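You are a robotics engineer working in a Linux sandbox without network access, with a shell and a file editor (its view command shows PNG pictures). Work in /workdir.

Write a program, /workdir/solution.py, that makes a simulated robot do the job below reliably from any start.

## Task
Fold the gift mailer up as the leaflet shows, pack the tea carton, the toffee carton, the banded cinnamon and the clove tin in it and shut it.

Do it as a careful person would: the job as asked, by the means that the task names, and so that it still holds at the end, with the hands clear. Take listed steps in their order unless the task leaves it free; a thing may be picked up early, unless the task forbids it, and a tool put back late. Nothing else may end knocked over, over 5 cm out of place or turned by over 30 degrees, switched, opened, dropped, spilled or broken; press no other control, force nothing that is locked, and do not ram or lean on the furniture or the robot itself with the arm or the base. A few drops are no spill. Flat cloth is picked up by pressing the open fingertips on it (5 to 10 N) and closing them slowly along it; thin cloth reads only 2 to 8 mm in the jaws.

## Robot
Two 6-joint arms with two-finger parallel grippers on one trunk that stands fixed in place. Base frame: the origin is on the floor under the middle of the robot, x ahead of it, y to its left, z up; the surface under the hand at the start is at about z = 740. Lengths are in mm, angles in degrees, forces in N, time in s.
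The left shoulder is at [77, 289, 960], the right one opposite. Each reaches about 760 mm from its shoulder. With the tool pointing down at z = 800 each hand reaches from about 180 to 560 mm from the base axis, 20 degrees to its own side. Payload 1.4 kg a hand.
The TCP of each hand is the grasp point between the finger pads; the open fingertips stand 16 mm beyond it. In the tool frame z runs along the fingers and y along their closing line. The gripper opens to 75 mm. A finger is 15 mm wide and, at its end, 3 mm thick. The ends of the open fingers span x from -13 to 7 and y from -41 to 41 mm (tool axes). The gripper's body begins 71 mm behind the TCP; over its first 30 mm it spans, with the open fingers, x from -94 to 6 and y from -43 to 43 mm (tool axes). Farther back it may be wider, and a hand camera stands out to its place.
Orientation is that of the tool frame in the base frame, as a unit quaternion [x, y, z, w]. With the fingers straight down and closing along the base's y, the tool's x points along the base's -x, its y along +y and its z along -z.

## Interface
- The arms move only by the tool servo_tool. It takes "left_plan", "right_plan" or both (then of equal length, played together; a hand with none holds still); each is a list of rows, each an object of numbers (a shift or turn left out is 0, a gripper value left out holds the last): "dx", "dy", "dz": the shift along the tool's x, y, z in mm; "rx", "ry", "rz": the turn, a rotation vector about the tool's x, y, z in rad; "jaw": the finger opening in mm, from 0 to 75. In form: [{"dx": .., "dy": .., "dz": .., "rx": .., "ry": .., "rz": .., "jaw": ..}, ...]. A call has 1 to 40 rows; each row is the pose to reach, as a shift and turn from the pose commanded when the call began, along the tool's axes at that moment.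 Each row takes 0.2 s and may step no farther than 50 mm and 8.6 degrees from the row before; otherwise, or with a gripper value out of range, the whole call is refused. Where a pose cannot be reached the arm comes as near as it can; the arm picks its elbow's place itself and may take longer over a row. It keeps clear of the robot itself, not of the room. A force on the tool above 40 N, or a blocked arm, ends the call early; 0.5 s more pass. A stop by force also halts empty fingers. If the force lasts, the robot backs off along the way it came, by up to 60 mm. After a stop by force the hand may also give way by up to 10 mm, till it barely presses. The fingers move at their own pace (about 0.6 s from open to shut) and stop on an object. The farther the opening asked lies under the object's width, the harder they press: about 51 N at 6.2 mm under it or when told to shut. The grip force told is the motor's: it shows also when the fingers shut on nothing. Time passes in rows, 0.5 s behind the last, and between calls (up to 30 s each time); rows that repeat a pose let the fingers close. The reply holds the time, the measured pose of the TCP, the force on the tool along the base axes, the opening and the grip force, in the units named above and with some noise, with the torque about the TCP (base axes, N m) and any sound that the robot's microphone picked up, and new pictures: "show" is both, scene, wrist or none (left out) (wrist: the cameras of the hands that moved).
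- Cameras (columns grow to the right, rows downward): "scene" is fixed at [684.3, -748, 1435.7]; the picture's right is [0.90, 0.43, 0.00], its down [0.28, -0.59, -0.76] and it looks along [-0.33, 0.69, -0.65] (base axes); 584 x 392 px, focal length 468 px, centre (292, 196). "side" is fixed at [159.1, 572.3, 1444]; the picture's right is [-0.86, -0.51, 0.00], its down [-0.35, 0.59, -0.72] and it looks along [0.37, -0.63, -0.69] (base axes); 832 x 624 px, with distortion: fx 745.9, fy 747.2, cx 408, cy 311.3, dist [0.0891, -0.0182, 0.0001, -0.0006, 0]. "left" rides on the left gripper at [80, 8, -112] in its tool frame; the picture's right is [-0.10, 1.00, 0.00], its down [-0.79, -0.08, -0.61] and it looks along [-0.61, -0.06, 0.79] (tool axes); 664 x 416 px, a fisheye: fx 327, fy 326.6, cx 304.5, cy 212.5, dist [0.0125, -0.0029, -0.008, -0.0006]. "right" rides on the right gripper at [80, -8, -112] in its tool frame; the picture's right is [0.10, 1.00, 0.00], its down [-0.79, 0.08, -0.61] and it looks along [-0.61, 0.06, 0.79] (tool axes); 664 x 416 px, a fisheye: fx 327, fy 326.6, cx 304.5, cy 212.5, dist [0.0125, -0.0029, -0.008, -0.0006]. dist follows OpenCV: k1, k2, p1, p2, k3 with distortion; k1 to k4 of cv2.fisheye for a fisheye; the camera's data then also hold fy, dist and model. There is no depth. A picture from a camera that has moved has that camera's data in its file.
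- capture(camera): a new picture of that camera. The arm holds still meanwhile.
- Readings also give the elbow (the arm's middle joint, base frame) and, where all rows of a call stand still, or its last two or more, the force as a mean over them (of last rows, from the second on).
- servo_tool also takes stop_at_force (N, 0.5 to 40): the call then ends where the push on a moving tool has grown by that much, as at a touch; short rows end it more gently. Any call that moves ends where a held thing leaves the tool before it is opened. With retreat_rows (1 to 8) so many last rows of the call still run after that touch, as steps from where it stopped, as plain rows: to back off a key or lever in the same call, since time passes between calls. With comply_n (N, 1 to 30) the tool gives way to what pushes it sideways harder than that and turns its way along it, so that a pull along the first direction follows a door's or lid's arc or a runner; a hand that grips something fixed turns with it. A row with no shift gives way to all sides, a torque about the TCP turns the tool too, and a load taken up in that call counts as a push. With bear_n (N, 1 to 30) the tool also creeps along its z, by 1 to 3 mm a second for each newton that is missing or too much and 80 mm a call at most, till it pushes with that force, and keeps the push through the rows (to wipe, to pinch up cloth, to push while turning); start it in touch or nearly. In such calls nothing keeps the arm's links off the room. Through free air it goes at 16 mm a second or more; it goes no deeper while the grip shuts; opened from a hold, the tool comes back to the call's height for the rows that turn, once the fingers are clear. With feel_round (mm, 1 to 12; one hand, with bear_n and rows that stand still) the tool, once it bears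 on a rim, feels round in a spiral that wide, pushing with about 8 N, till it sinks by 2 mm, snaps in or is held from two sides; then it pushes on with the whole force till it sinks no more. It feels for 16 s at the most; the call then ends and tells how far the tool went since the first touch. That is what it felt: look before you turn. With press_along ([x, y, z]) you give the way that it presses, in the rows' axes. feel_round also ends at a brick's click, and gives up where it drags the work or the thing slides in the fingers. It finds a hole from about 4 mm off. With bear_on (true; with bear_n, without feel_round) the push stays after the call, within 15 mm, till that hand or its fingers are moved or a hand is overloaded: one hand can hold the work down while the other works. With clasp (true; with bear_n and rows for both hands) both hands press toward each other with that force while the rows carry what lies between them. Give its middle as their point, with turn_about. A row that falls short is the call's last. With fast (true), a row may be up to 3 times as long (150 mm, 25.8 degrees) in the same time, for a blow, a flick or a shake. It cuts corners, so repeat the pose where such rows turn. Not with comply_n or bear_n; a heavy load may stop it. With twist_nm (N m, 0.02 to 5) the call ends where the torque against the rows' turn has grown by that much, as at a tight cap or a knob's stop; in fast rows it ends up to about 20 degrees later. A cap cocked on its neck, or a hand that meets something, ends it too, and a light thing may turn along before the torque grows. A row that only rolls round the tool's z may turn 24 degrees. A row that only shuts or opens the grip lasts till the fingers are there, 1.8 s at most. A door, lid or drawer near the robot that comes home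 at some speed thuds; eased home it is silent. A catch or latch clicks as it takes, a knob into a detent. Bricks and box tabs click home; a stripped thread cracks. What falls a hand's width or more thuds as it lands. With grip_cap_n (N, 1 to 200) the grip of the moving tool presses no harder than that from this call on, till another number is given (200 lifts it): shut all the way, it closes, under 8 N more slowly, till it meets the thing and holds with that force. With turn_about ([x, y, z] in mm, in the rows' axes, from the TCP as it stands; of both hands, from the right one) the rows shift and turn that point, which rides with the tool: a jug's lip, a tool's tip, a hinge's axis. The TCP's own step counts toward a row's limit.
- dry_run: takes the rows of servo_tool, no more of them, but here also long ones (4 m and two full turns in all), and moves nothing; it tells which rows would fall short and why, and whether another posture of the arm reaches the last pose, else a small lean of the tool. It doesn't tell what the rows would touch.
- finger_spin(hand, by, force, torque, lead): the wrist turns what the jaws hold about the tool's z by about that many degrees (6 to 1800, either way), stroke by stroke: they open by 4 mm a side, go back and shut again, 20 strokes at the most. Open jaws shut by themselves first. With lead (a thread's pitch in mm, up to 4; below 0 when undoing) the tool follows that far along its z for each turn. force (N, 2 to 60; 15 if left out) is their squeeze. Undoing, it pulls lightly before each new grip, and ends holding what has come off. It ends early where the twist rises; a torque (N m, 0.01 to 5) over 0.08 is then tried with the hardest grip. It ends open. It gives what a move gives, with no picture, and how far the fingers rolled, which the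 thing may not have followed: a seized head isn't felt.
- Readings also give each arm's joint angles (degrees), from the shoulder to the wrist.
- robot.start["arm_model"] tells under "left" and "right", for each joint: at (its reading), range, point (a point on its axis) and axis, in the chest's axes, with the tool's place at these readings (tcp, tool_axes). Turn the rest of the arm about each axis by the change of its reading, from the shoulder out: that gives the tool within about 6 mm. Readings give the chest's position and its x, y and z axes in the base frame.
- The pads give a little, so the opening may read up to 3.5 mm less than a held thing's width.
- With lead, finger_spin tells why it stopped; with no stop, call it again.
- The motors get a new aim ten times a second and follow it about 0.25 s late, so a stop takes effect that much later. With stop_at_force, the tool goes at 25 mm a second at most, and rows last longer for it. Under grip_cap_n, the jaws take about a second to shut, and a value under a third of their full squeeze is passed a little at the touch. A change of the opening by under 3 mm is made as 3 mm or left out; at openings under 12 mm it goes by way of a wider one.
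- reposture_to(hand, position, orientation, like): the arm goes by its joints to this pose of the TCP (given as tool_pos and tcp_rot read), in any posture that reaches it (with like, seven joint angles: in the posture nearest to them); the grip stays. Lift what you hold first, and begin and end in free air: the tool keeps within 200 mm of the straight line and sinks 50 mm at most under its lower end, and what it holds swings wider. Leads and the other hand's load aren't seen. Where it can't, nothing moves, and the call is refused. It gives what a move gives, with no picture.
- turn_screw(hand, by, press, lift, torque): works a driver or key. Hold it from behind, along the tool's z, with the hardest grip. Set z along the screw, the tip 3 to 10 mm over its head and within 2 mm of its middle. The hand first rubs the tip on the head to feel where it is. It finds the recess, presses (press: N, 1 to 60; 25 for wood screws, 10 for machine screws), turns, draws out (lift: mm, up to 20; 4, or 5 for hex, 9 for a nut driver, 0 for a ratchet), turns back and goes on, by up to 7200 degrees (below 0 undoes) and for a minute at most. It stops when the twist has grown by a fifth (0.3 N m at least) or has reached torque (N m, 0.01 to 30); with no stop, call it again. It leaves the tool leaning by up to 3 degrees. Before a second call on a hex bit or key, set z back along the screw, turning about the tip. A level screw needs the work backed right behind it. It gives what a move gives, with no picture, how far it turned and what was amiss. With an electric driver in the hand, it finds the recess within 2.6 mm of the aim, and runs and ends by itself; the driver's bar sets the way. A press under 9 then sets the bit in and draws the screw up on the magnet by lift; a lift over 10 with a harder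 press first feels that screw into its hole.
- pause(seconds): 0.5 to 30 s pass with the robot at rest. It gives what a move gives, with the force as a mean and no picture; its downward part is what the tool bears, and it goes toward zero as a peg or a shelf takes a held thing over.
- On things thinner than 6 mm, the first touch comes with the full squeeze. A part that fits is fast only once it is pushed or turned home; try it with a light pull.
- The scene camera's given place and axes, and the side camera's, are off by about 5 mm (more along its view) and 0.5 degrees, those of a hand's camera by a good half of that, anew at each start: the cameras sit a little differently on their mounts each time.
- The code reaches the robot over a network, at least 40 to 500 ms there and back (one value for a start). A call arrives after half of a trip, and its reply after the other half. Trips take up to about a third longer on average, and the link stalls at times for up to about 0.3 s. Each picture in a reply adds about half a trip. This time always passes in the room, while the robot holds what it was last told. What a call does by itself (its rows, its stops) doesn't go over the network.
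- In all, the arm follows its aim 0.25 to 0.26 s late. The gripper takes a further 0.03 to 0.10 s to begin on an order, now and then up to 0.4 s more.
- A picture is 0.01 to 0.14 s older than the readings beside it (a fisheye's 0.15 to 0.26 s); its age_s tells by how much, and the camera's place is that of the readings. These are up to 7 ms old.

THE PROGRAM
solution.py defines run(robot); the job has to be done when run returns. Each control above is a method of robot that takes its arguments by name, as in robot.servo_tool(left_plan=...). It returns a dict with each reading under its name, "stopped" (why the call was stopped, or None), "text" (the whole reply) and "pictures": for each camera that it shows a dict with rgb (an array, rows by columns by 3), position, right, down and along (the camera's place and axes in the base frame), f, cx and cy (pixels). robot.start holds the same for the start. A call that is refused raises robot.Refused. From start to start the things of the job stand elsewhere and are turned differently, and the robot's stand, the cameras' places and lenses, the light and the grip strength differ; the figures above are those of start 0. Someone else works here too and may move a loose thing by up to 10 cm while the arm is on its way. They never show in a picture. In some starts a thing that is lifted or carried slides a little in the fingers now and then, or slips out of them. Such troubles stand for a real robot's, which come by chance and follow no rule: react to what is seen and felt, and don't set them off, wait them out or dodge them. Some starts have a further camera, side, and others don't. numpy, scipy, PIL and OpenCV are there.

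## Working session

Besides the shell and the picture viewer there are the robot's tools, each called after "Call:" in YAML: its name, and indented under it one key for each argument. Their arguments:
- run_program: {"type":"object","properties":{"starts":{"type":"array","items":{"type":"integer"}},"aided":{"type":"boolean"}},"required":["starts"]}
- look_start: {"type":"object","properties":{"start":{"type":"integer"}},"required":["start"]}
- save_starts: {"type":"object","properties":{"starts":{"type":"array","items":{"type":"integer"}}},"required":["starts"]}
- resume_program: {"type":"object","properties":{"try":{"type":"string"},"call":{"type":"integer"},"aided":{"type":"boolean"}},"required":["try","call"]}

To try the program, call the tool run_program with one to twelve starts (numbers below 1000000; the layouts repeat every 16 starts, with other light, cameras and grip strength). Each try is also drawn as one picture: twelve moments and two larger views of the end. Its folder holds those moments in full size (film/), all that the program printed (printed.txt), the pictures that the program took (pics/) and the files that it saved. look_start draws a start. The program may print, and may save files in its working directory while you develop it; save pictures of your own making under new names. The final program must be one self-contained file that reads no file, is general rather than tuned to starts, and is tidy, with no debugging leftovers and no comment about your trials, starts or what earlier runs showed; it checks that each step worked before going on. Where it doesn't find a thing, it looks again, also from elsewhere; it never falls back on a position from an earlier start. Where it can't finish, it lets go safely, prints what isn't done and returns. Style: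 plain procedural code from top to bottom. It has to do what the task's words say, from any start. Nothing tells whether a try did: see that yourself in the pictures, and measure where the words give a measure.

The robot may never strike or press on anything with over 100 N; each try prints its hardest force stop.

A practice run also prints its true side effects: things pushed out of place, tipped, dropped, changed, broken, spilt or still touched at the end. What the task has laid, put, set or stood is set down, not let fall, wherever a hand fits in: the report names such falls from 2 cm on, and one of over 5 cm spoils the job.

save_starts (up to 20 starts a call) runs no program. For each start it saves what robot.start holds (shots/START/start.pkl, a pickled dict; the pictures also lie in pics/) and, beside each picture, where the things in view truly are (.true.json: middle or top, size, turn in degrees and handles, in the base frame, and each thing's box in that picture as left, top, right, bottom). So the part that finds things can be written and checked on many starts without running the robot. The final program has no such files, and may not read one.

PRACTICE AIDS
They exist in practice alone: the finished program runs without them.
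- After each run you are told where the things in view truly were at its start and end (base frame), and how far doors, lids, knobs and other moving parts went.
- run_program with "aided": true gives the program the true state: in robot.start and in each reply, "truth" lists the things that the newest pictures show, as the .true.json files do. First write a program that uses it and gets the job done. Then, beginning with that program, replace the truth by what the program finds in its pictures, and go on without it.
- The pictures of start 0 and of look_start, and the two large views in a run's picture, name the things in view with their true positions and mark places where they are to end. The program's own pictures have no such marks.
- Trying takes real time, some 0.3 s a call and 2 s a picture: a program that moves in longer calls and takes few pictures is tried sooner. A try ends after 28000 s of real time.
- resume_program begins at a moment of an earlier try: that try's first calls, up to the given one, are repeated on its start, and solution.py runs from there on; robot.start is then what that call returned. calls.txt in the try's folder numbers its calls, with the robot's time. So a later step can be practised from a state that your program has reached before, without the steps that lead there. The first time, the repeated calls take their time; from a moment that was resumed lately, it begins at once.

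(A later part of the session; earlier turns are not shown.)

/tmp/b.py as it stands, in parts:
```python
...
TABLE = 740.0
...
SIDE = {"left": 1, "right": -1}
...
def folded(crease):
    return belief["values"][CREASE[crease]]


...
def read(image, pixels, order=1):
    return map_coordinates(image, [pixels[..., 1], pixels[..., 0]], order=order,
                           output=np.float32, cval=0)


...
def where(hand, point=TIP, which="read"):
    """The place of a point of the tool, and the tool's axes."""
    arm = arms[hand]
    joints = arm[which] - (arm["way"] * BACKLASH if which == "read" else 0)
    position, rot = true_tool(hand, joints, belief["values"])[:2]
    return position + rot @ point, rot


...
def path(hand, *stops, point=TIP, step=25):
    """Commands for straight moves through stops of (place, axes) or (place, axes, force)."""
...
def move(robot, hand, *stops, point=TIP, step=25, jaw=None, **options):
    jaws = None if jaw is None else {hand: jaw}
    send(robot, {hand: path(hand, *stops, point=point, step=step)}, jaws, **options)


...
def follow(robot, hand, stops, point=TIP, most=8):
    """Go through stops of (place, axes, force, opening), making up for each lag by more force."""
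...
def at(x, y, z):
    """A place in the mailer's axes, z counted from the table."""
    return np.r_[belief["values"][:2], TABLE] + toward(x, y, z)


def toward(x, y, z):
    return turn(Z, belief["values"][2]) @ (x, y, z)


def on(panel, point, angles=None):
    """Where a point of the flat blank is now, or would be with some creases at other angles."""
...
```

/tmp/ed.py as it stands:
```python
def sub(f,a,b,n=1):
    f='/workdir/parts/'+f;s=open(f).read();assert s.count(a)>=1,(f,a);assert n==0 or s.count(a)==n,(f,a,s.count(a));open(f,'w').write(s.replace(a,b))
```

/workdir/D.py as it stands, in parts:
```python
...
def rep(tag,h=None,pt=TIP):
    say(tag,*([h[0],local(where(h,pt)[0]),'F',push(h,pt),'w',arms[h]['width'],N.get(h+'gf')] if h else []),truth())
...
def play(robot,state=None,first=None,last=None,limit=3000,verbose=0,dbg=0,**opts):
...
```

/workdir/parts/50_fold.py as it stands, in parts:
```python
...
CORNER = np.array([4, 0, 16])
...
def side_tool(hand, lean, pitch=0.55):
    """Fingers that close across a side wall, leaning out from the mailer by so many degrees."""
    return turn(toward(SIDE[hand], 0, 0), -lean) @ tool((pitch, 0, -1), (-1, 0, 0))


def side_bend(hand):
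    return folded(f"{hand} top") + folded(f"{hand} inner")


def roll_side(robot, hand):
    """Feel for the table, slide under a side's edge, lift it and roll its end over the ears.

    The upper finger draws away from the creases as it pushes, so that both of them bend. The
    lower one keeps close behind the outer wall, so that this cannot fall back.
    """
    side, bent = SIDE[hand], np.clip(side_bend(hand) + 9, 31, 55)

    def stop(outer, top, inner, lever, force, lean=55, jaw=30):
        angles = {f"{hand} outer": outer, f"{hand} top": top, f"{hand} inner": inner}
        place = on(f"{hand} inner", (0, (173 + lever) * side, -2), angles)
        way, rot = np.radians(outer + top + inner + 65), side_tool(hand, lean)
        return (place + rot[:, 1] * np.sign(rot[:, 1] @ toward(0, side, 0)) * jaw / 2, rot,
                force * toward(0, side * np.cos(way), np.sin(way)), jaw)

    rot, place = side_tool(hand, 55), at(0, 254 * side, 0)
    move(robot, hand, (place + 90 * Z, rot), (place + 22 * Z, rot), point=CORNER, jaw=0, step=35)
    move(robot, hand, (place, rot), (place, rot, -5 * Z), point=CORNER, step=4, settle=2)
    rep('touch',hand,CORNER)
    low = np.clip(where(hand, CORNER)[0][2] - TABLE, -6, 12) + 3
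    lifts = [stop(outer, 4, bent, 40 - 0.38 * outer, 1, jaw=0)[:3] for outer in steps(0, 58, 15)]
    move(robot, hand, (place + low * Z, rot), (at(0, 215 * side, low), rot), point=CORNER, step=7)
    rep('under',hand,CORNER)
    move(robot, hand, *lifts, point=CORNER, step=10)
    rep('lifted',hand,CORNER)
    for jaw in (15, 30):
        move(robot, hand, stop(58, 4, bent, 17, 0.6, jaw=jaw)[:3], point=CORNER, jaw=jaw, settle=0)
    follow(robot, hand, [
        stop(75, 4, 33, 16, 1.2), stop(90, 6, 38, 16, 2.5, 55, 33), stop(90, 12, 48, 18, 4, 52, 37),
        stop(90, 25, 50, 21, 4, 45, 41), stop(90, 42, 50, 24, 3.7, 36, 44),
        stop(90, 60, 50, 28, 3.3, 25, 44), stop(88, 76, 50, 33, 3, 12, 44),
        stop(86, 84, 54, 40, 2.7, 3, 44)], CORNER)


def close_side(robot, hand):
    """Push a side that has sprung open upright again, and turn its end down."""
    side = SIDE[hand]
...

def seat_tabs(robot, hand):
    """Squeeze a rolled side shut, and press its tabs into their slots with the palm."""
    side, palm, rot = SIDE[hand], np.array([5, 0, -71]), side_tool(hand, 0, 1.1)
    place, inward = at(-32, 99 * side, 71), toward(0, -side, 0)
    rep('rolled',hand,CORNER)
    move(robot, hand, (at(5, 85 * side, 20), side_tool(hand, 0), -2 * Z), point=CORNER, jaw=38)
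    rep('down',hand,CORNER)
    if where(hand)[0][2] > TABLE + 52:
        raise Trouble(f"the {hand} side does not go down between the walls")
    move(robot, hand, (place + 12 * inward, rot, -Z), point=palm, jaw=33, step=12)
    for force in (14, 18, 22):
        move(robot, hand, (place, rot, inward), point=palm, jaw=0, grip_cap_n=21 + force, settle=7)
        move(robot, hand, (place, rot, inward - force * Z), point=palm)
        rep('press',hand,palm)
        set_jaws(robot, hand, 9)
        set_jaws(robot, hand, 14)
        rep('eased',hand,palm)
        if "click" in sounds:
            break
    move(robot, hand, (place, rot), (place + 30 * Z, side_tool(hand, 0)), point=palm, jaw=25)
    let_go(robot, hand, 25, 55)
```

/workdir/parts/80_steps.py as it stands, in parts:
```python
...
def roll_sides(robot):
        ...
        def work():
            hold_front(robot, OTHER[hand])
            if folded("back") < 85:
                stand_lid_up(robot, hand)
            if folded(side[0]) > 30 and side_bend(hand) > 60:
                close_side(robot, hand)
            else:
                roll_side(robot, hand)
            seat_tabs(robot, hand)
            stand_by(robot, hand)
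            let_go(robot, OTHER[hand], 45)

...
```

```bash
cd /workdir; cut -c1-230 runs/095_start84/log.txt | head -90
```

```text
  fit ['64ri'] 357 0.51 mis 0.001 [383 -2 6][391.8  -2.8   5.9] front=90/89 back=75/77 lfe=93/90 lbe=86/89 li=13/12 rfe=93/89 rbe=88?/87 ri=32?/34
  fit ['65ri'] 362 0.5 mis 0.001 [383 -2 6][390.8  -2.2   5.9] front=90/89 back=90/91 lfe=93/90 lbe=86/89 li=13/12 rfe=93/89 rbe=88?/87 ri=32?/34
touch r [  -7.6 -251.1    0.2] F [ 0.   0.2 -5.5] w 0.0 44.0 [383 -3 6] front=90 back=90 lfe=93 lbe=86 li=13? rfe=93? rbe=88? ri=32
under r [  -9.  -209.7    1.8] F [-1.7 -2.4  1.4] w 0.0 43.1 [383 -3 6] front=90 back=90 lfe=93 lbe=86 li=13? rfe=93 rbe=88 ri=32
lifted r [  -5.2 -134.    82.1] F [-1.5 -0.5 -0.4] w 0.0 44.1 [383 -3 6] front=90 back=89 lfe=93 lbe=86 li=13? rfe=93 rbe=88 ro=46 rt=12 ri=68
  follow r [  -5.5 -122.1   76.8] F [-2.  -0.7 -0.3] w 29.9 0.1 [383 -3 6] front=90 back=88 lfe=93 lbe=86 li=13? rfe=93 rbe=88 ro=37 rt=12 ri=101
  follow r [ -6.5 -95.8  70.4] F [-2.2 -1.7 -1.1] w 32.8 0.2 [384 -3 6] front=90 back=90 lfe=93 lbe=86 li=13? rfe=93 rbe=88 ro=20 rt=8 ri=121
  follow r [ -8.5 -95.2  62.7] F [-2.2 -2.8  0.7] w 36.7 0.1 [384 -3 6] front=90 back=90 lfe=93 lbe=86 li=13? rfe=93 rbe=88 ro=13 rt=8 ri=123
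  follow r [ -5.4 -95.9  59.9] F [-1.8 -3.3  1.8] w 40.7 0.0 [384 -3 6] front=90 back=90 lfe=93 lbe=86 li=13? rfe=93 rbe=88 ro=9 rt=6 ri=120
  follow r [ -0.1 -97.3  54.1] F [-2.6 -3.7  3.9] w 43.9 0.2 [384 -3 6] front=90 back=90 lfe=93 lbe=86 li=13? rfe=93 rbe=88 ro=6 rt=5 ri=114
  follow r [  2.8 -96.4  49.2] F [-3.6 -3.1  6.4] w 43.9 0.1 [384 -3 6] front=90 back=90 lfe=93 lbe=86 li=13? rfe=93 rbe=88 ro=10 rt=4 ri=109
  follow r [  2.8 -95.8  44.7] F [-2.1 -0.5  2.7] w 43.9 0.0 [384 -3 6] front=90 back=90 lfe=93 lbe=86 li=13? rfe=93 rbe=88 ro=15 rt=5 ri=106
  follow r [  1.9 -96.9  38.8] F [-1.6 -0.2  1.4] w 43.9 0.1 [384 -3 6] front=91 back=90 lfe=93 lbe=86 li=13? rfe=93 rbe=88 ro=17 rt=5 ri=107
rolled r [  1.9 -96.9  38.8] F [-1.6 -0.2  1.4] w 43.9 0.1 [384 -3 6] front=91 back=90 lfe=93 lbe=86 li=13? rfe=93 rbe=88 ro=17 rt=5 ri=107
down r [ -7.7 -84.6  11.8] F [-1.7 -0.6  3.7] w 37.8 0.6 [384 -3 6] front=90 back=89 lfe=93 lbe=86 li=13? rfe=93 rbe=89 ro=17 ri=68
press r [-42.3 -98.2  67.4] F [  1.2   1.3 -17.5] w 2.2 34.6 [384 -2 6] front=90 back=86 lfe=92 lbe=86 li=13? rfe=92 rbe=91 ro=17 ri=68
eased r [-44.1 -97.4  65.3] F [  1.    0.9 -16.6] w 13.7 0.1 [384 -2 6] front=91 back=86 lfe=92 lbe=86 li=13? rfe=90 rbe=88 ro=17 ri=68
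press r [-43.8 -98.6  65.1] F [  0.7   0.6 -19.6] w 2.2 34.7 [384 -2 6] front=91 back=86 lfe=92 lbe=86 li=13? rfe=91 rbe=91 ro=17 ri=68
eased r [-44.4 -96.8  65. ] F [  0.6  -0.1 -18.5] w 14.4 0.0 [384 -3 6] front=91 back=86 lfe=92 lbe=86 li=13? rfe=86 rbe=88 ro=17 ri=68
press r [-46.4 -99.1  63.8] F [  1.1   0.7 -24.4] w 2.2 57.3 [384 -3 6] front=91 back=86 lfe=92 lbe=86 li=13? rfe=91 rbe=90 ro=17 ri=68
eased r [-46.2 -96.6  63.9] F [  0.8   0.1 -23.8] w 14.0 0.1 [384 -3 6] front=91 back=86 lfe=92 lbe=86 li=13? rfe=87 rbe=89 ro=17 ri=68
  fit ['66le', '67ri', '68sc'] 965 0.54 mis 0.001 [377 0 6][377.7   2.8   6.5] front=84?/88 back=86/87 lfe=92/90 lbe=86/89 li=13/12 rfe=89/89 rbe=88?/87 ro=17?/92 rt=1/91 ri=68/91
   rescan {'right outer': np.float64(1.8451321849486249), 'right top': np.float64(45.89535001561764), 'right inner': np.float64(45.87908895818845)}
  fit ['66le', '67ri', '68sc'] 980 0.5 mis 0.004 [377 0 6][377.9   2.8   6.5] front=84?/88 back=86/87 lfe=92/90 lbe=86/89 li=13/12 rfe=89/89 rbe=88?/87 ro=17?/2 rt=1/45 ri=68/45
NOT DONE {'right outer': 90, 'right top': 90, 'right inner': 90}
  fit ['69ri'] 320 0.84 mis 0.014 [375 1 7][378.3   0.4   7.4] front=90/89 back=84/87 lfe=92/90 lbe=86/89 li=13/12 rfe=89/89 rbe=88?/87 ro=17?/2 rt=1?/45 ri=68?/45
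touch r [  -7.8 -250.9    1. ] F [ 0.1  0.2 -5.5] w 0.0 44.0 [375 1 7] front=90 back=84 lfe=92 lbe=86 li=13? rfe=89? rbe=88? ro=17 ri=68
under r [  -9.  -211.4    3.4] F [-0.5 -0.8  0.2] w 0.0 44.1 [375 1 7] front=90 back=85 lfe=92 lbe=86 li=13? rfe=89 rbe=88 ro=17 ri=68
lifted r [  -9.1 -129.    78.6] F [-1.  -1.   0.3] w 0.0 43.5 [375 1 7] front=90 back=85 lfe=92 lbe=86 li=13? rfe=89 rbe=88 ro=34 rt=5 ri=96
  follow r [  -7.1 -118.5   74.7] F [-2.7 -3.4  1.9] w 29.9 0.1 [375 1 7] front=90 back=85 lfe=92 lbe=86 li=13? rfe=89 rbe=88 ro=28 rt=6 ri=115
  follow r [ -6.8 -96.3  68.6] F [-2.3 -3.6  1. ] w 32.8 0.0 [375 1 7] front=90 back=85 lfe=92 lbe=86 li=13? rfe=89 rbe=88 ro=22 rt=7 ri=127
  follow r [ -7.  -95.8  63.2] F [-2.8 -4.6  2.5] w 36.7 0.0 [375 1 7] front=90 back=85 lfe=92 lbe=86 li=13? rfe=89 rbe=88 ro=17 rt=7 ri=130
  follow r [ -6.8 -96.9  57.7] F [-2.9 -5.1  3.5] w 40.7 0.2 [375 1 7] front=90 back=85 lfe=92 lbe=86 li=13? rfe=89 rbe=88 ro=10 rt=7 ri=132
  follow r [ -5.7 -99.1  52.2] F [-2.2 -4.4  4. ] w 43.9 0.0 [375 1 7] front=90 back=85 lfe=92 lbe=86 li=13? rfe=89 rbe=88 ro=5 rt=6 ri=132
  follow r [   2.7 -100.4   48.8] F [-2.6 -2.6  5.5] w 43.9 0.1 [375 1 7] front=90 back=85 lfe=92 lbe=86 li=13? rfe=89 rbe=88 ro=10 rt=2 ri=101
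  follow r [  -1.7 -100.3   40.5] F [-1.4 -0.7  3.7] w 43.9 0.0 [375 1 7] front=90 back=84 lfe=92 lbe=86 li=13? rfe=89 rbe=88 ro=14 ri=77
  follow r [ -1.3 -95.9  38.7] F [-0.3 -0.4  1.6] w 43.9 0.0 [375 1 7] front=90 back=84 lfe=92 lbe=86 li=13? rfe=89 rbe=88 ro=14 ri=77
rolled r [ -1.3 -95.9  38.7] F [-0.3 -0.4  1.6] w 43.9 0.0 [375 1 7] front=90 back=84 lfe=92 lbe=86 li=13? rfe=89 rbe=88 ro=14 ri=77
down r [-10.4 -84.9  11.3] F [-1.4 -0.4  3.7] w 37.8 0.0 [375 0 7] front=90 back=84 lfe=92 lbe=86 li=13? rfe=89 rbe=89 ro=14 ri=77
press r [-41.9 -97.5  65.7] F [  0.4   1.  -16.3] w 2.2 35.1 [375 1 8] front=90 back=84 lfe=92 lbe=86 li=13? rfe=92 rbe=91 ro=14 ri=77
eased r [-42.6 -96.5  65.4] F [  0.2   0.3 -15.2] w 14.4 0.0 [375 1 8] front=91 back=84 lfe=92 lbe=86 li=13? rfe=85 rbe=88 ro=14 ri=77
press r [-44.9 -99.8  65. ] F [  0.9   0.8 -20.1] w 2.2 34.9 [375 0 7] front=91 back=83 lfe=92 lbe=86 li=13? rfe=91 rbe=90 ro=14 ri=76
eased r [-45.3 -98.3  64.9] F [  0.7   0.2 -19.2] w 14.4 0.0 [375 0 7] front=91 back=83 lfe=92 lbe=86 li=13? rfe=84 rbe=88 ro=14 ri=76
press r [-46.5 -99.8  63.8] F [  1.    0.6 -24. ] w 2.2 57.2 [375 0 7] front=91 back=84 lfe=92 lbe=86 li=13? rfe=91 rbe=90 ro=14 ri=76
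eased r [-45.7 -98.3  64.2] F [  0.5  -0.3 -22.4] w 14.0 0.1 [375 0 7] front=91 back=84 lfe=92 lbe=86 li=13? rfe=85 rbe=88 ro=14 ri=76
  fit ['70le', '71ri', '72sc'] 960 0.54 mis 0.001 [368 3 8][369.2   5.4   7.7] front=84?/89 back=81/84 lfe=92/90 lbe=86/89 li=13/12 rfe=91/89 rbe=88?/87 ro=13/90 rt=1?/91 ri=76/91
   rescan {'right outer': np.float64(-9.875119983743573), 'right top': np.float64(40.82148724047012), 'right inner': np.float64(40.90677973935885)}
  fit ['70le', '71ri', '72sc'] 950 0.54 mis 0.006 [368 3 8][369.4   5.7   7.7] front=84?/88 back=81/84 lfe=92/90 lbe=86/89 li=13/12 rfe=91/89 rbe=88?/87 ro=13/-7 rt=1?/44 ri=76/43
NOT DONE {'right outer': 90, 'right top': 90, 'right inner': 90}
  fit ['73ri'] 278 0.82 mis 0.021 [366 3 9][368.8   2.9   8.6] front=90/90 back=82/84 lfe=92/90 lbe=86/89 li=13/12 rfe=91/89 rbe=88?/87 ro=13?/-7 rt=1?/44 ri=76?/43
  fit ['74le', '75ri', '76sc'] 904 0.52 mis 0.005 [376 -2 1][377.4   1.2   1.2] front=84?/89 back=80/83 lfe=92/90 lbe=86?/89 li=13/12 rfe=91/89 rbe=88/87 ro=13/-6 rt=1/45 ri=76/44
  fit ['77ri'] 304 0.77 mis 0.018 [370 -2 2][373.1  -1.4   1.7] front=90/90 back=81/83 lfe=92/90 lbe=86/89 li=13/12 rfe=91?/89 rbe=88?/87 ro=13?/-5 rt=1?/45 ri=76?/44
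  fit ['78ri'] 339 0.74 mis 0.023 [370 -2 2][370.5  -2.5   1.4] front=91/90 back=90/91 lfe=92/90 lbe=86/89 li=13/12 rfe=91?/89 rbe=88?/87 ro=13?/-5 rt=1?/45 ri=76?/45
touch r [  -8.3 -251.8    0.4] F [ 0.5  1.5 -6.8] w 0.0 43.8 [370 -2 2] front=91 back=90 lfe=92 lbe=86 li=13? rfe=91? rbe=88? ro=13 ri=76
under r [  -9.4 -212.4    4. ] F [-0.8  0.1 -0.4] w 0.0 43.7 [371 -2 2] front=91 back=89 lfe=92 lbe=86 li=13? rfe=91 rbe=88 ro=13 ri=76
lifted r [ -10.2 -129.1   79.6] F [-1.  -1.2  0.3] w 0.0 44.0 [371 -2 2] front=91 back=89 lfe=92 lbe=86 li=13? rfe=91 rbe=88 ro=28 rt=4 ri=101
  follow r [  -9.2 -119.7   75.3] F [-1.6 -2.1  0.7] w 29.9 0.0 [371 -2 2] front=91 back=89 lfe=92 lbe=86 li=13? rfe=91 rbe=88 ro=26 rt=5 ri=116
  follow r [ -8.7 -97.6  66.4] F [-2.2 -2.9  0.2] w 32.8 0.0 [371 -2 2] front=91 back=89 lfe=92 lbe=86 li=13? rfe=91 rbe=88 ro=18 rt=6 ri=127
  follow r [ -8.5 -96.9  63.6] F [-1.7 -3.   0.8] w 36.7 0.1 [371 -2 2] front=91 back=89 lfe=92 lbe=86 li=13? rfe=91 rbe=88 ro=15 rt=6 ri=128
  follow r [ -2.6 -96.8  60.2] F [-2.4 -4.3  3. ] w 40.7 0.0 [371 -2 2] front=91 back=89 lfe=92 lbe=86 li=13? rfe=91 rbe=88 ro=8 rt=4 ri=120
  follow r [ -0.3 -99.1  53.9] F [-2.8 -4.1  4.6] w 43.9 0.0 [371 -2 2] front=91 back=89 lfe=92 lbe=86 li=13? rfe=91 rbe=88 ro=6 rt=3 ri=116
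  follow r [  1.7 -98.8  49.6] F [-2.  -2.1  3.3] w 43.9 0.0 [371 -2 2] front=91 back=89 lfe=92 lbe=86 li=13? rfe=91 rbe=88 ro=9 rt=3 ri=111
  follow r [  2.5 -94.8  43.1] F [-2.  -1.1  3.5] w 43.9 0.2 [371 -2 2] front=91 back=89 lfe=92 lbe=86 li=13? rfe=91 rbe=88 ro=14 rt=4 ri=110
  follow r [ -4.7 -95.6  33.9] F [-1.4 -0.5  3.4] w 43.9 0.0 [371 -2 2] front=91 back=89 lfe=92 lbe=86 li=13? rfe=91 rbe=88 ro=16 ri=77
rolled r [ -4.7 -95.6  33.9] F [-1.4 -0.5  3.4] w 43.9 0.0 [371 -2 2] front=91 back=89 lfe=92 lbe=86 li=13? rfe=91 rbe=88 ro=16 ri=77
down r [-11.4 -87.   11.3] F [-1.  -0.3  2.6] w 37.8 0.0 [371 -2 2] front=91 back=90 lfe=92 lbe=86 li=13? rfe=91 rbe=88 ro=16 ri=77
press r [-41.7 -98.9  68.4] F [  1.7   1.3 -18.2] w 2.2 33.9 [371 -2 2] front=91 back=85 lfe=92 lbe=86 li=13? rfe=92 rbe=91 ro=16 ri=77
eased r [-44.2 -99.7  65.6] F [  1.1   0.6 -16.2] w 13.7 0.0 [371 -2 2] front=91 back=86 lfe=92 lbe=86 li=13? rfe=90 rbe=88 ro=16 ri=77
press r [-45.  -99.4  65.4] F [  1.6   0.5 -21. ] w 2.2 35.3 [371 -2 2] front=91 back=86 lfe=92 lbe=86 li=13? rfe=91 rbe=91 ro=16 ri=77
eased r [-45.2 -97.   65.7] F [  1.5  -0.4 -19.8] w 14.4 0.1 [371 -2 2] front=91 back=86 lfe=92 lbe=86 li=13? rfe=87 rbe=88 ro=16 ri=77
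press r [ -45.8 -100.    64.9] F [  1.5   0.5 -24.6] w 2.2 56.8 [371 -2 2] front=91 back=86 lfe=92 lbe=86 li=13? rfe=91 rbe=91 ro=16 ri=77
eased r [-45.7 -98.3  64.4] F [  1.   -0.1 -23.5] w 14.0 0.1 [371 -2 2] front=91 back=86 lfe=92 lbe=86 li=13? rfe=87 rbe=88 ro=16 ri=76
  fit ['79le', '80ri', '81sc'] 963 0.54 mis 0.001 [365 1 2][365.9   3.2   2.5] front=84?/88 back=84/87 lfe=92/91 lbe=86?/89 li=13/12 rfe=89/89 rbe=88/87 ro=16/92 rt=1/91 ri=76/91
   rescan {'right outer': np.float64(1.5504847220270506), 'right top': np.float64(46.163686243873116), 'right inner': np.float64(46.08049123401304)}
  fit ['79le', '80ri', '81sc'] 999 0.55 mis 0.001 [365 1 2][365.9   3.3   2.5] front=84?/88 back=84/87 lfe=92/91 lbe=86?/89 li=13/12 rfe=89/89 rbe=88/87 ro=16/4 rt=1/47 ri=76/46
NOT DONE {'right outer': 90, 'right top': 90, 'right inner': 90}
  fit ['82ri'] 306 0.92 mis 0.012 [364 1 3][366.5   0.3   3.2] front=90/89 back=84/87 lfe=92/91 lbe=86/89 li=13/12 rfe=89/89 rbe=88?/87 ro=16?/4 rt=1?/47 ri=76?/46
  fit ['83le', '84ri', '85sc'] 960 0.52 mis 0.002 [379 6 1][380.1   8.4   1.4] front=84?/88 back=80/84 lfe=92/91 lbe=86?/89 li=13/12 rfe=89/89 rbe=88/87 ro=16/4 rt=1/47 ri=76/46
  fit ['86ri'] 313 0.68 mis 0.008 [374 5 2][376.7   3.8   2. ] front=90/90 back=82/84 lfe=92/91 lbe=86/89 li=14/12 rfe=89?/89 rbe=88?/87 ro=16?/4 rt=1?/46 ri=76?/46
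  fit ['87ri'] 356 0.85 mis 0.009 [374 4 2][374.8   3.9   1.7] front=91/89 back=90/92 lfe=92/91 lbe=86/89 li=14/12 rfe=89?/89 rbe=88?/87 ro=16?/4 rt=1?/46 ri=76?/46
touch r [  -8.6 -251.     0.8] F [-0.1  0.9 -6.5] w 0.0 41.4 [374 4 2] front=91 back=90 lfe=92 lbe=86 li=14? rfe=89? rbe=88? ro=16 ri=76
under r [  -8.5 -212.5    4.8] F [-0.7  0.2 -1. ] w 0.0 41.9 [374 4 2] front=91 back=89 lfe=92 lbe=86 li=14? rfe=89 rbe=88 ro=16 ri=76
lifted r [  -9.4 -129.1   78. ] F [-1.5 -2.   0.8] w 0.0 41.5 [374 4 2] front=91 back=89 lfe=92 lbe=86 li=14? rfe=89 rbe=88 ro=29 rt=4 ri=101
  follow r [  -9.7 -119.6   74.3] F [-2.2 -2.6  1. ] w 29.9 0.1 [374 4 2] front=91 back=89 lfe=92 lbe=86 li=14? rfe=89 rbe=88 ro=26 rt=5 ri=116
  follow r [-10.  -99.   66.2] F [-1.4 -1.6 -0.2] w 32.8 0.2 [374 4 2] front=91 back=89 lfe=92 lbe=86 li=14? rfe=89 rbe=88 ro=19 rt=6 ri=129
  follow r [ -7.7 -96.6  66.2] F [-0.1 -0.8 -0.7] w 36.7 0.1 [374 4 2] front=91 back=89 lfe=92 lbe=86 li=14? rfe=89 rbe=88 ro=15 rt=4 ri=125
  follow r [ -1.9 -96.   60.9] F [-1.9 -3.1  1.7] w 41.0 0.2 [374 4 2] front=91 back=89 lfe=92 lbe=86 li=14? rfe=89 rbe=88 ro=9 rt=4 ri=118
  follow r [  2.3 -97.   55.9] F [-2.6 -3.5  3.7] w 43.9 0.0 [374 4 2] front=91 back=89 lfe=92 lbe=86 li=14? rfe=89 rbe=88 ro=7 rt=3 ri=112
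  follow r [  3.4 -95.9  49.7] F [-2.8 -2.5  4.4] w 43.9 0.1 [374 4 2] front=91 back=89 lfe=92 lbe=86 li=14? rfe=89 rbe=88 ro=10 rt=3 ri=108
  follow r [  2.4 -95.3  43.4] F [-2.9 -1.   4.3] w 43.9 0.1 [374 4 2] front=91 back=89 lfe=92 lbe=86 li=14? rfe=89 rbe=88 ro=15 rt=4 ri=108
```

```bash
cd /workdir; cat > /tmp/e103.py <<'E'
import re
p='/workdir/parts/50_fold.py';s=open(p).read()
a=s.index('def side_bend(hand):');b=s.index('def seat_tabs(')
s=s[:a]+'''def side_bend(hand):
    return folded(f"{hand} top") + folded(f"{hand} inner")


def side_stop(hand, outer, top, inner, lever, force, lean=55, jaw=56):
    """A stop with the upper finger on a side's inner wall, so far from its crease."""
    side, rot, way = SIDE[hand], side_tool(hand, lean), np.radians(outer + top + inner + 65)
    angles = {f"{hand} outer": outer, f"{hand} top": top, f"{hand} inner": inner}
    place = on(f"{hand} inner", (0, (173 + lever) * side, -2), angles)
    return (place + rot[:, 1] * np.sign(rot[:, 1] @ toward(0, side, 0)) * jaw / 2, rot,
            force * toward(0, side * np.cos(way), np.sin(way)), jaw)


def lift_side(robot, hand):
    """Feel for the table, slide under a side's edge, lift it and open the fingers.

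    An inner wall that is bent far is lifted close to its crease, or it would give way.
    """
    side, bend = SIDE[hand], side_bend(hand)
    inner, lever = np.clip(bend + 9, 31, 75), np.interp(bend, (23, 30), (40, 18))
    rot, place = side_tool(hand, 55), at(0, 254 * side, 0)
    move(robot, hand, (place + 90 * Z, rot), (place + 22 * Z, rot), point=CORNER, jaw=0, step=35)
    move(robot, hand, (place, rot), (place, rot, -5 * Z), point=CORNER, step=4, settle=2)
    rep('touch',hand,CORNER)
    low = np.clip(where(hand, CORNER)[0][2] - TABLE, -6, 12) + 3
    under = at(0, (177 + lever * np.cos(np.radians(bend))) * side, low)
    move(robot, hand, (place + low * Z, rot), (under, rot), point=CORNER, step=7)
    rep('under',hand,CORNER)
    move(robot, hand, *[side_stop(hand, 58 * part, 4, inner, lever + (18 - lever) * part, 1, 55, 0)[:3]
                        for part in np.linspace(0, 1, 5)], point=CORNER, step=10)
    rep('lifted',hand,CORNER)
    for jaw in (20, 40, 56):
        move(robot, hand, side_stop(hand, 58, 4, inner, 17, 0.6, jaw=jaw)[:3], point=CORNER,
             jaw=jaw, settle=0)


def roll_side(robot, hand):
    """Roll a lifted side's end over the ears.

    The upper finger draws away from the creases as it pushes, so that both of them bend.
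    """
    follow(robot, hand, [side_stop(hand, *stop) for stop in (
        (75, 4, 33, 16, 1.2), (90, 6, 38, 16, 2.5), (90, 12, 48, 18, 4, 52),
        (90, 25, 50, 21, 4, 45), (90, 42, 50, 24, 3.7, 36), (90, 60, 50, 28, 3.3, 25),
        (88, 76, 50, 33, 3, 12), (86, 84, 54, 40, 2.7, 3, 50))], CORNER)


def close_side(robot, hand):
    """Push a side whose end is bent already upright, and turn that end down."""
    side = SIDE[hand]
    stops = [(at(3, out * side, up), side_tool(hand, lean), toward(0, -push * side, -bear), jaw)
             for out, up, lean, push, bear, jaw in (
                 (155, 57, 55, 0, 0, 56), (112, 57, 55, 2, 0, 56), (91, 58, 55, 4, 0, 56),
                 (84, 50, 35, 3, 2, 52), (82, 41, 15, 2, 3, 48), (83, 35, 0, 1, 2, 44))]
    follow(robot, hand, stops, CORNER, 5)


def fold_side(robot, hand):
    """Fold a side wall over the ears, from flat or from wherever it has sprung back to."""
    if folded(f"{hand} outer") > 30 and side_bend(hand) > 60:
        move(robot, hand, (at(0, 200 * SIDE[hand], 120), side_tool(hand, 55)), point=CORNER,
             jaw=56, step=35)
    else:
        lift_side(robot, hand)
    if side_bend(hand) > 50:
        close_side(robot, hand)
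    else:
        roll_side(robot, hand)
    seat_tabs(robot, hand)


'''+s[b:]
s=s.replace('''    move(robot, hand, *[side_stop(hand, 58 * part, 4, inner, lever + (18 - lever) * part, 1, 55, 0)[:3]
                        for part in np.linspace(0, 1, 5)], point=CORNER, step=10)
''','''    lifts = [side_stop(hand, 58 * part, 4, inner, lever + (18 - lever) * part, 1, jaw=0)[:3]
             for part in np.linspace(0, 1, 5)]
    move(robot, hand, *lifts, point=CORNER, step=10)
''')
open(p,'w').write(s)
from ed import sub
sub('80_steps.py','''            if folded(side[0]) > 30 and side_bend(hand) > 60:
                close_side(robot, hand)
            else:
                roll_side(robot, hand)
            seat_tabs(robot, hand)
''','''            fold_side(robot, hand)
''')
E
python /tmp/e103.py; python build.py /tmp/b.py; python /tmp/lint.py /tmp/b.py | grep -v 'unused local'
cat > solution.py <<'E'
import sys;sys.path.insert(0,'/workdir')
from D import *
def run(robot):
    play(robot,limit=900,state='094_start84/turn_ears_in',first='roll_sides',last='roll_sides')
E
```

```text
1976 lines; long: []
unused globals {'run'}
['        across = aim(point - camera[0], camera[1][:, 0]).T[:2]', 'def footprint(place):', '    pieces = label(binary_opening(bare | footprint(belief["values"][PLACE]), iterations=2))[0]', '    passed = np.any([footprint(start + shift * part) for part in np.linspace(0, 1, 12)], axis=0)', '    print("trouble:", trouble)', '            print("not done:", ", ".join(names))', '    print("done")']
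```

Call:
resume_program:
  try: "094_start84"
  call: 270
  aided: true

```text
start 84: the program ran to its end; ended at 989 s after 88 calls; force stops 0; side effects: none; picture: runs/096_start84/film.png
truly, at the start (base frame, mm): gift mailer middle [456.0, -7.0, 741.0], turned -88.0 degrees; tea carton middle [565.0, 373.0, 750.0], turned 68.0 degrees; gift mailer inside top [460.0, -7.0, 743.0], turned -88.0 degrees; toffee carton middle [311.0, 275.0, 749.0], turned 109.0 degrees; banded cinnamon middle [339.0, -291.0, 749.0], turned 128.0 degrees; clove tin middle [448.0, -308.0, 749.0], turned 89.0 degrees; gift mailer left front ear middle [364.0, 114.0, 741.0], turned to -0.0 degrees (shut 90.0, open 0.0); gift mailer left wall top middle [449.0, 163.0, 741.0], turned to 0.0 degrees (shut 90.0, open 0.0); gift mailer left inner wall middle [447.0, 197.0, 741.0], turned to 0.0 degrees (shut 90.0, open 0.0); gift mailer left outer wall middle [450.0, 128.0, 741.0], turned to -0.0 degrees (shut 90.0, open 0.0); gift mailer front wall middle [368.0, -11.0, 741.0], turned to 0.0 degrees (shut 90.0, open 0.0); gift mailer left back ear middle [537.0, 122.0, 741.0], turned to 0.0 degrees (shut 90.0, open 0.0); gift mailer right front ear middle [375.0, -135.0, 741.0], turned to -0.0 degrees (shut 90.0, open 0.0); gift mailer back wall middle [544.0, -3.0, 741.0], turned to -0.0 degrees (shut 90.0, open 0.0); gift mailer right outer wall middle [462.0, -142.0, 741.0], turned to -0.0 degrees (shut 90.0, open 0.0); gift mailer right wall top middle [463.0, -176.0, 741.0], turned to 0.0 degrees (shut 90.0, open 0.0)
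truly, at the end (base frame, mm): gift mailer middle [385.0, -2.0, 741.0], turned -88.0 degrees; tea carton middle [499.0, 385.0, 750.0], turned 0.0 degrees; gift mailer inside top [389.0, -2.0, 743.0], turned -88.0 degrees; toffee carton middle [365.0, 387.0, 749.0], turned -179.0 degrees; banded cinnamon middle [364.0, -390.0, 749.0], turned 179.0 degrees; clove tin middle [480.0, -387.0, 749.0], turned 148.0 degrees; gift mailer left lid wing middle [438.0, 115.0, 860.0], turned to 0.3 degrees (shut 90.0, open 0.0); gift mailer right lid wing middle [447.0, -115.0, 860.0], turned to 0.1 degrees (shut 90.0, open 0.0); gift mailer left wall top middle [381.0, 98.0, 805.0], turned to 88.0 degrees (shut 90.0, open 0.0); gift mailer right wall top middle [390.0, -103.0, 805.0], turned to 80.9 degrees (shut 90.0, open 0.0); gift mailer left outer wall middle [381.0, 101.0, 773.0], turned to 89.6 degrees (shut 90.0, open 0.0); gift mailer right outer wall middle [390.0, -106.0, 773.0], turned to 89.6 degrees (shut 90.0, open 0.0); gift mailer left front ear middle [350.0, 96.0, 771.0], turned to 89.5 degrees (shut 90.0, open 0.0); gift mailer right inner wall middle [389.0, -99.0, 775.0], turned to 98.4 degrees (shut 90.0, open 0.0); gift mailer left inner wall middle [381.0, 94.0, 774.0], turned to 91.3 degrees (shut 90.0, open 0.0); gift mailer tuck flap middle [443.0, 0.0, 942.0], turned to -0.1 degrees (shut 90.0, open 0.0)
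truly, parts that move: gift mailer left front ear turns from 90 (shut) to 0 (open) degrees: -0 at the start, -0 to 92.7 on the way, 89.5 at the end; gift mailer left wall top turns from 90 (shut) to 0 (open) degrees: 0 at the start, -1.2 to 98.4 on the way, 88 at the end; gift mailer left inner wall turns from 90 (shut) to 0 (open) degrees: 0 at the start, 0 to 107.9 on the way, 91.3 at the end; gift mailer left outer wall turns from 90 (shut) to 0 (open) degrees: -0 at the start, -0 to 90.4 on the way, 89.6 at the end; gift mailer front wall turns from 90 (shut) to 0 (open) degrees: 0 at the start, 0 to 91.4 on the way, 90.7 at the end; gift mailer left back ear turns from 90 (shut) to 0 (open) degrees: 0 at the start, 0 to 90.2 on the way, 89.5 at the end; gift mailer right front ear turns from 90 (shut) to 0 (open) degrees: -0 at the start, -0 to 92.9 on the way, 89.5 at the end; gift mailer back wall turns from 90 (shut) to 0 (open) degrees: -0 at the start, -0 to 92.4 on the way, 89.4 at the end
```

```bash
cd /workdir; d=$(ls -d runs/* | tail -1); echo $d; sed -E 's/ front=[0-9?\/]+ back=[0-9?\/]+//; s/ [lr][fb]e=[0-9?\/-]+//g' $d/log.txt | cut -c1-170 | head -70
```

```text
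runs/096_start84
  fit ['58ri'] 361 0.37 mis 0.001 [381 -4 2][385.7  -2.5   2.2] li=13/12 ri=32?/33
  fit ['59ri'] 381 0.44 mis 0.001 [381 -4 2][385.6  -2.3   2.1] li=13/12 ri=32?/33
touch r [  -0.1 -254.6    1. ] F [ 1.7  1.5 -6.4] w 0.0 43.5 [381 -4 2] li=13? ri=32
under r [  -3.4 -192.1    3.8] F [ 0.6  0.7 -0.2] w 0.0 43.6 [381 -4 2] li=13? ro=3 rt=3 ri=38
lifted r [   0.8 -137.1   80.7] F [-0.3  0.9 -0.5] w 0.0 44.0 [381 -4 2] li=13? ro=58 rt=5 ri=43
  follow r [  -2.5 -132.4   63.9] F [ 0.8  2.2 -0.9] w 55.8 0.0 [381 -4 2] li=13? ro=72 rt=5 ri=43
  follow r [  -2.2 -103.7   62.5] F [ 0.   0.8 -2.1] w 56.2 0.4 [381 -4 2] li=13? ro=90 rt=6 ri=45
  follow r [  -3.2 -103.2   59.7] F [ 0.4  1.4 -2.1] w 56.2 0.3 [381 -4 2] li=13? ro=90 rt=8 ri=52
  follow r [  -2.  -101.5   55.7] F [ 1.2  1.9 -4. ] w 56.2 0.3 [381 -4 2] li=13? ro=90 rt=13 ri=67
  follow r [  0.9 -97.4  54.3] F [ 1.   0.5 -3.9] w 56.2 0.0 [381 -4 2] li=13? ro=90 rt=13 ri=77
  follow r [  1.4 -99.2  47.3] F [ 0.  -0.5 -1.9] w 56.2 0.3 [381 -4 2] li=13? ro=90 rt=13 ri=101
  follow r [   1.6 -100.7   41.2] F [-0.4 -1.  -1.4] w 56.2 0.3 [381 -4 2] li=13? ro=86 rt=10 ri=122
  follow r [  1.  -97.2  36.9] F [-0.9 -1.3 -0.2] w 50.0 0.3 [381 -4 2] li=13? ro=88 rt=9 ri=130
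rolled r [  1.  -97.2  36.9] F [-0.9 -1.3 -0.2] w 50.0 0.3 [381 -4 2] li=13? ro=88 rt=9 ri=130
down r [  2.  -86.8  16.8] F [-0.8 -0.6  0.9] w 38.2 1.0 [381 -4 2] li=13? ro=90 rt=8 ri=137
   (lost)
press r [-35.9 -99.4  72.6] F [  3.5   1.3 -18.4] w 8.3 38.5 [386 -2 4] li=13? ro=90 rt=58 ri=121
eased r [-35.  -98.7  71.8] F [  1.6  -0.2 -14.7] w 13.7 0.5 [386 -2 4] li=13? ro=90 rt=70 ri=105
press r [ -35.8 -100.3   71.2] F [  1.8   0.3 -19.6] w 8.6 36.8 [386 -2 4] li=13? ro=90 rt=73 ri=107
   ~~ heard: click, click
eased r [-35.8 -98.8  70.1] F [  0.6  -0.3 -17.8] w 13.7 0.1 [386 -2 4] li=13? ro=90 rt=81 ri=99
  fit ['60le', '61ri', '62sc'] 967 0.37 mis 0.001 [386 -2 4][390.7  -1.5   3.7] li=13/12 ro=90/90 rt=81/89 ri=98/89
SAVED rightside call 319 t 900.1 [386 -2 4][390.7  -1.5   3.7] li=13/12 ro=90/90 rt=81/90 ri=98/90
  fit ['63le'] 359 0.45 mis 0.002 [383 -3 3][388.1  -2.4   3. ] li=13?/12 ro=90/90 rt=81/90 ri=98/90
touch l [ -1.9 260.1  -0.4] F [ 4.3 -5.6 -7.3] w 0.0 39.5 [383 -3 3] li=13 ro=90 rt=81 ri=98
under l [ -3.  220.8   1.3] F [ 3.5 -4.9 -1.7] w 0.0 40.4 [383 -3 3] li=16 ro=90 rt=81 ri=98
lifted l [ -0.3 144.2  79.8] F [ 1.5 -3.9 -0.5] w 0.0 40.0 [383 -3 3] lo=55 lt=7 li=30 ro=90 rt=81 ri=98
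  follow l [ -2.4 134.5  61.1] F [ 1.3 -2.9  0. ] w 55.8 0.1 [383 -3 3] lo=76 lt=4 li=25 ro=90 rt=81 ri=98
  follow l [ -1.2 109.   60.7] F [ 1.9 -4.9 -2.1] w 55.8 0.1 [383 -3 3] lo=90 lt=8 li=30 ro=90 rt=81 ri=98
  follow l [ -0.8 106.2  58.1] F [ 2.  -6.9 -5.1] w 55.8 0.1 [383 -3 3] lo=90 lt=14 li=40 ro=90 rt=81 ri=98
  follow l [ 0.7 98.6 59. ] F [ 0.8 -3.9 -4.3] w 55.8 0.1 [383 -3 3] lo=90 lt=24 li=44 ro=90 rt=81 ri=98
  follow l [ 0.9 95.5 54.9] F [-0.6 -0.8 -1.4] w 55.8 0.1 [383 -3 3] lo=90 lt=41 li=46 ro=90 rt=81 ri=98
  follow l [ 1.4 91.  51.3] F [ 0.  -0.1 -2.3] w 56.2 0.5 [383 -3 3] lo=90 lt=54 li=47 ro=90 rt=81 ri=98
  follow l [ 1.7 97.6 42. ] F [-0.4  0.2 -1.8] w 56.2 0.5 [383 -3 3] lo=90 lt=80 li=48 ro=90 rt=81 ri=98
  follow l [ 1.4 96.8 38.2] F [-0.3  0.3 -2.2] w 50.0 0.2 [383 -3 3] lo=88 lt=91 li=47 ro=90 rt=81 ri=98
rolled l [ 1.4 96.8 38.2] F [-0.3  0.3 -2.2] w 50.0 0.2 [383 -3 3] lo=88 lt=91 li=47 ro=90 rt=81 ri=98
down l [ 1.4 85.2 15.8] F [-0.6  0.2 -0.2] w 38.2 0.1 [383 -2 3] lo=90 lt=98 li=51 ro=90 rt=81 ri=98
press l [-37.6 100.1  72. ] F [  2.8  -0.4 -16.5] w 8.6 32.2 [386 -4 2] lo=90 lt=72 li=108 ro=90 rt=81 ri=98
   ~~ heard: click, click
eased l [-37.7 100.8  70.1] F [  1.4   0.1 -14.1] w 13.7 0.3 [386 -4 2] lo=90 lt=88 li=91 ro=90 rt=81 ri=98
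  fit ['64le', '65ri', '66sc'] 755 0.45 mis 0.001 [385 -2 2][390.   -1.1   2.3] lo=90/92 lt=88/87 li=91/87 ro=90/90 rt=81/90 ri=98/90
SAVED leftside call 358 t 986.7 [385 -2 2][390.   -1.1   2.3] lo=90/90 lt=88/90 li=91/90 ro=90/90 rt=81/90 ri=98/90
SAVED roll_sides call 358 t 986.7 [385 -2 2][390.   -1.1   2.3] lo=90/90 lt=88/90 li=91/90 ro=90/90 rt=81/90 ri=98/90
DONE
```

```bash
cd /workdir; cat > solution.py <<'E'
import sys;sys.path.insert(0,'/workdir')
import D
from D import *
def run(robot):
    real=D.fold_side;bend=D.side_bend;n=[0]
    def fs(robot,hand):
        if hand=='left':raise SystemExit
        n[0]+=1;D.side_bend=(lambda h:22) if n[0]==1 else bend
        real(robot,hand)
    D.fold_side=fs
    try:play(robot,limit=600,state='094_start84/turn_ears_in',first='roll_sides',last='roll_sides')
    except SystemExit:pass
E
```

```text
(no output)
```

Call:
resume_program:
  try: "094_start84"
  call: 270
  aided: true

```text
start 84: the program ran to its end; ended at 1035 s after 109 calls; force stops 2, the hardest at 46 N; side effects: gift front is still touched; picture: runs/097_start84/film.png
truly, at the start (base frame, mm): gift mailer middle [456.0, -7.0, 741.0], turned -88.0 degrees; tea carton middle [565.0, 373.0, 750.0], turned 68.0 degrees; gift mailer inside top [460.0, -7.0, 743.0], turned -88.0 degrees; toffee carton middle [311.0, 275.0, 749.0], turned 109.0 degrees; banded cinnamon middle [339.0, -291.0, 749.0], turned 128.0 degrees; clove tin middle [448.0, -308.0, 749.0], turned 89.0 degrees; gift mailer left front ear middle [364.0, 114.0, 741.0], turned to -0.0 degrees (shut 90.0, open 0.0); gift mailer left wall top middle [449.0, 163.0, 741.0], turned to 0.0 degrees (shut 90.0, open 0.0); gift mailer left inner wall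 middle [447.0, 197.0, 741.0], turned to 0.0 degrees (shut 90.0, open 0.0); gift mailer left outer wall middle [450.0, 128.0, 741.0], turned to -0.0 degrees (shut 90.0, open 0.0); gift mailer front wall middle [368.0, -11.0, 741.0], turned to 0.0 degrees (shut 90.0, open 0.0); gift mailer left back ear middle [537.0, 122.0, 741.0], turned to 0.0 degrees (shut 90.0, open 0.0); gift mailer right front ear middle [375.0, -135.0, 741.0], turned to -0.0 degrees (shut 90.0, open 0.0); gift mailer back wall middle [544.0, -3.0, 741.0], turned to -0.0 degrees (shut 90.0, open 0.0); gift mailer right outer wall middle [462.0, -142.0, 741.0], turned to -0.0 degrees (shut 90.0, open 0.0); gift mailer right wall top middle [463.0, -176.0, 741.0], turned to 0.0 degrees (shut 90.0, open 0.0)
truly, at the end (base frame, mm): gift mailer middle [394.0, 2.0, 741.0], turned -89.0 degrees; tea carton middle [499.0, 385.0, 750.0], turned 0.0 degrees; gift mailer inside top [398.0, 2.0, 743.0], turned -89.0 degrees; toffee carton middle [365.0, 387.0, 749.0], turned -179.0 degrees; banded cinnamon middle [364.0, -390.0, 749.0], turned 179.0 degrees; clove tin middle [480.0, -387.0, 749.0], turned 148.0 degrees; gift mailer front wall middle [337.0, 0.0, 773.0], turned to 90.2 degrees (shut 90.0, open 0.0); gift mailer right inner wall middle [396.0, -95.0, 775.0], turned to 98.9 degrees (shut 90.0, open 0.0); gift mailer right wall top middle [396.0, -99.0, 805.0], turned to 80.3 degrees (shut 90.0, open 0.0); gift mailer right outer wall middle [396.0, -102.0, 773.0], turned to 89.6 degrees (shut 90.0, open 0.0); gift mailer back wall middle [451.0, 3.0, 773.0], turned to 88.1 degrees (shut 90.0, open 0.0); gift mailer right lid wing middle [456.0, -112.0, 860.0], turned to 0.1 degrees (shut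 90.0, open 0.0); gift mailer lid middle [454.0, 3.0, 859.0], turned to 0.2 degrees (shut 90.0, open 0.0); gift mailer left front ear middle [360.0, 100.0, 772.0], turned to 92.4 degrees (shut 90.0, open 0.0); gift mailer left lid wing middle [451.0, 118.0, 860.0], turned to 0.3 degrees (shut 90.0, open 0.0); gift mailer left back ear middle [424.0, 104.0, 772.0], turned to 85.7 degrees (shut 90.0, open 0.0)
truly, parts that move: gift mailer left front ear turns from 90 (shut) to 0 (open) degrees: -0 at the start, -0 to 92.7 on the way, 92.4 at the end; gift mailer left wall top turns from 90 (shut) to 0 (open) degrees: 0 at the start, -1.2 to 0 on the way, -1.1 at the end; gift mailer left inner wall turns from 90 (shut) to 0 (open) degrees: 0 at the start, 0 to 13.4 on the way, 13.4 at the end; gift mailer left outer wall turns from 90 (shut) to 0 (open) degrees: -0 at the start, -0 to 0.6 on the way, 0.3 at the end; gift mailer front wall turns from 90 (shut) to 0 (open) degrees: 0 at the start, 0 to 92.4 on the way, 90.2 at the end; gift mailer left back ear turns from 90 (shut) to 0 (open) degrees: 0 at the start, 0 to 86 on the way, 85.7 at the end; gift mailer right front ear turns from 90 (shut) to 0 (open) degrees: -0 at the start, -0 to 92.9 on the way, 89.5 at the end; gift mailer back wall turns from 90 (shut) to 0 (open) degrees: -0 at the start, -0 to 92.4 on the way, 88.1 at the end
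trouble: a move ended early (stopped in row 5 (right hand): the force on the tool passed its limit at 46 N (the readings are from after the stop); the commanded pose is now the measured one)
```

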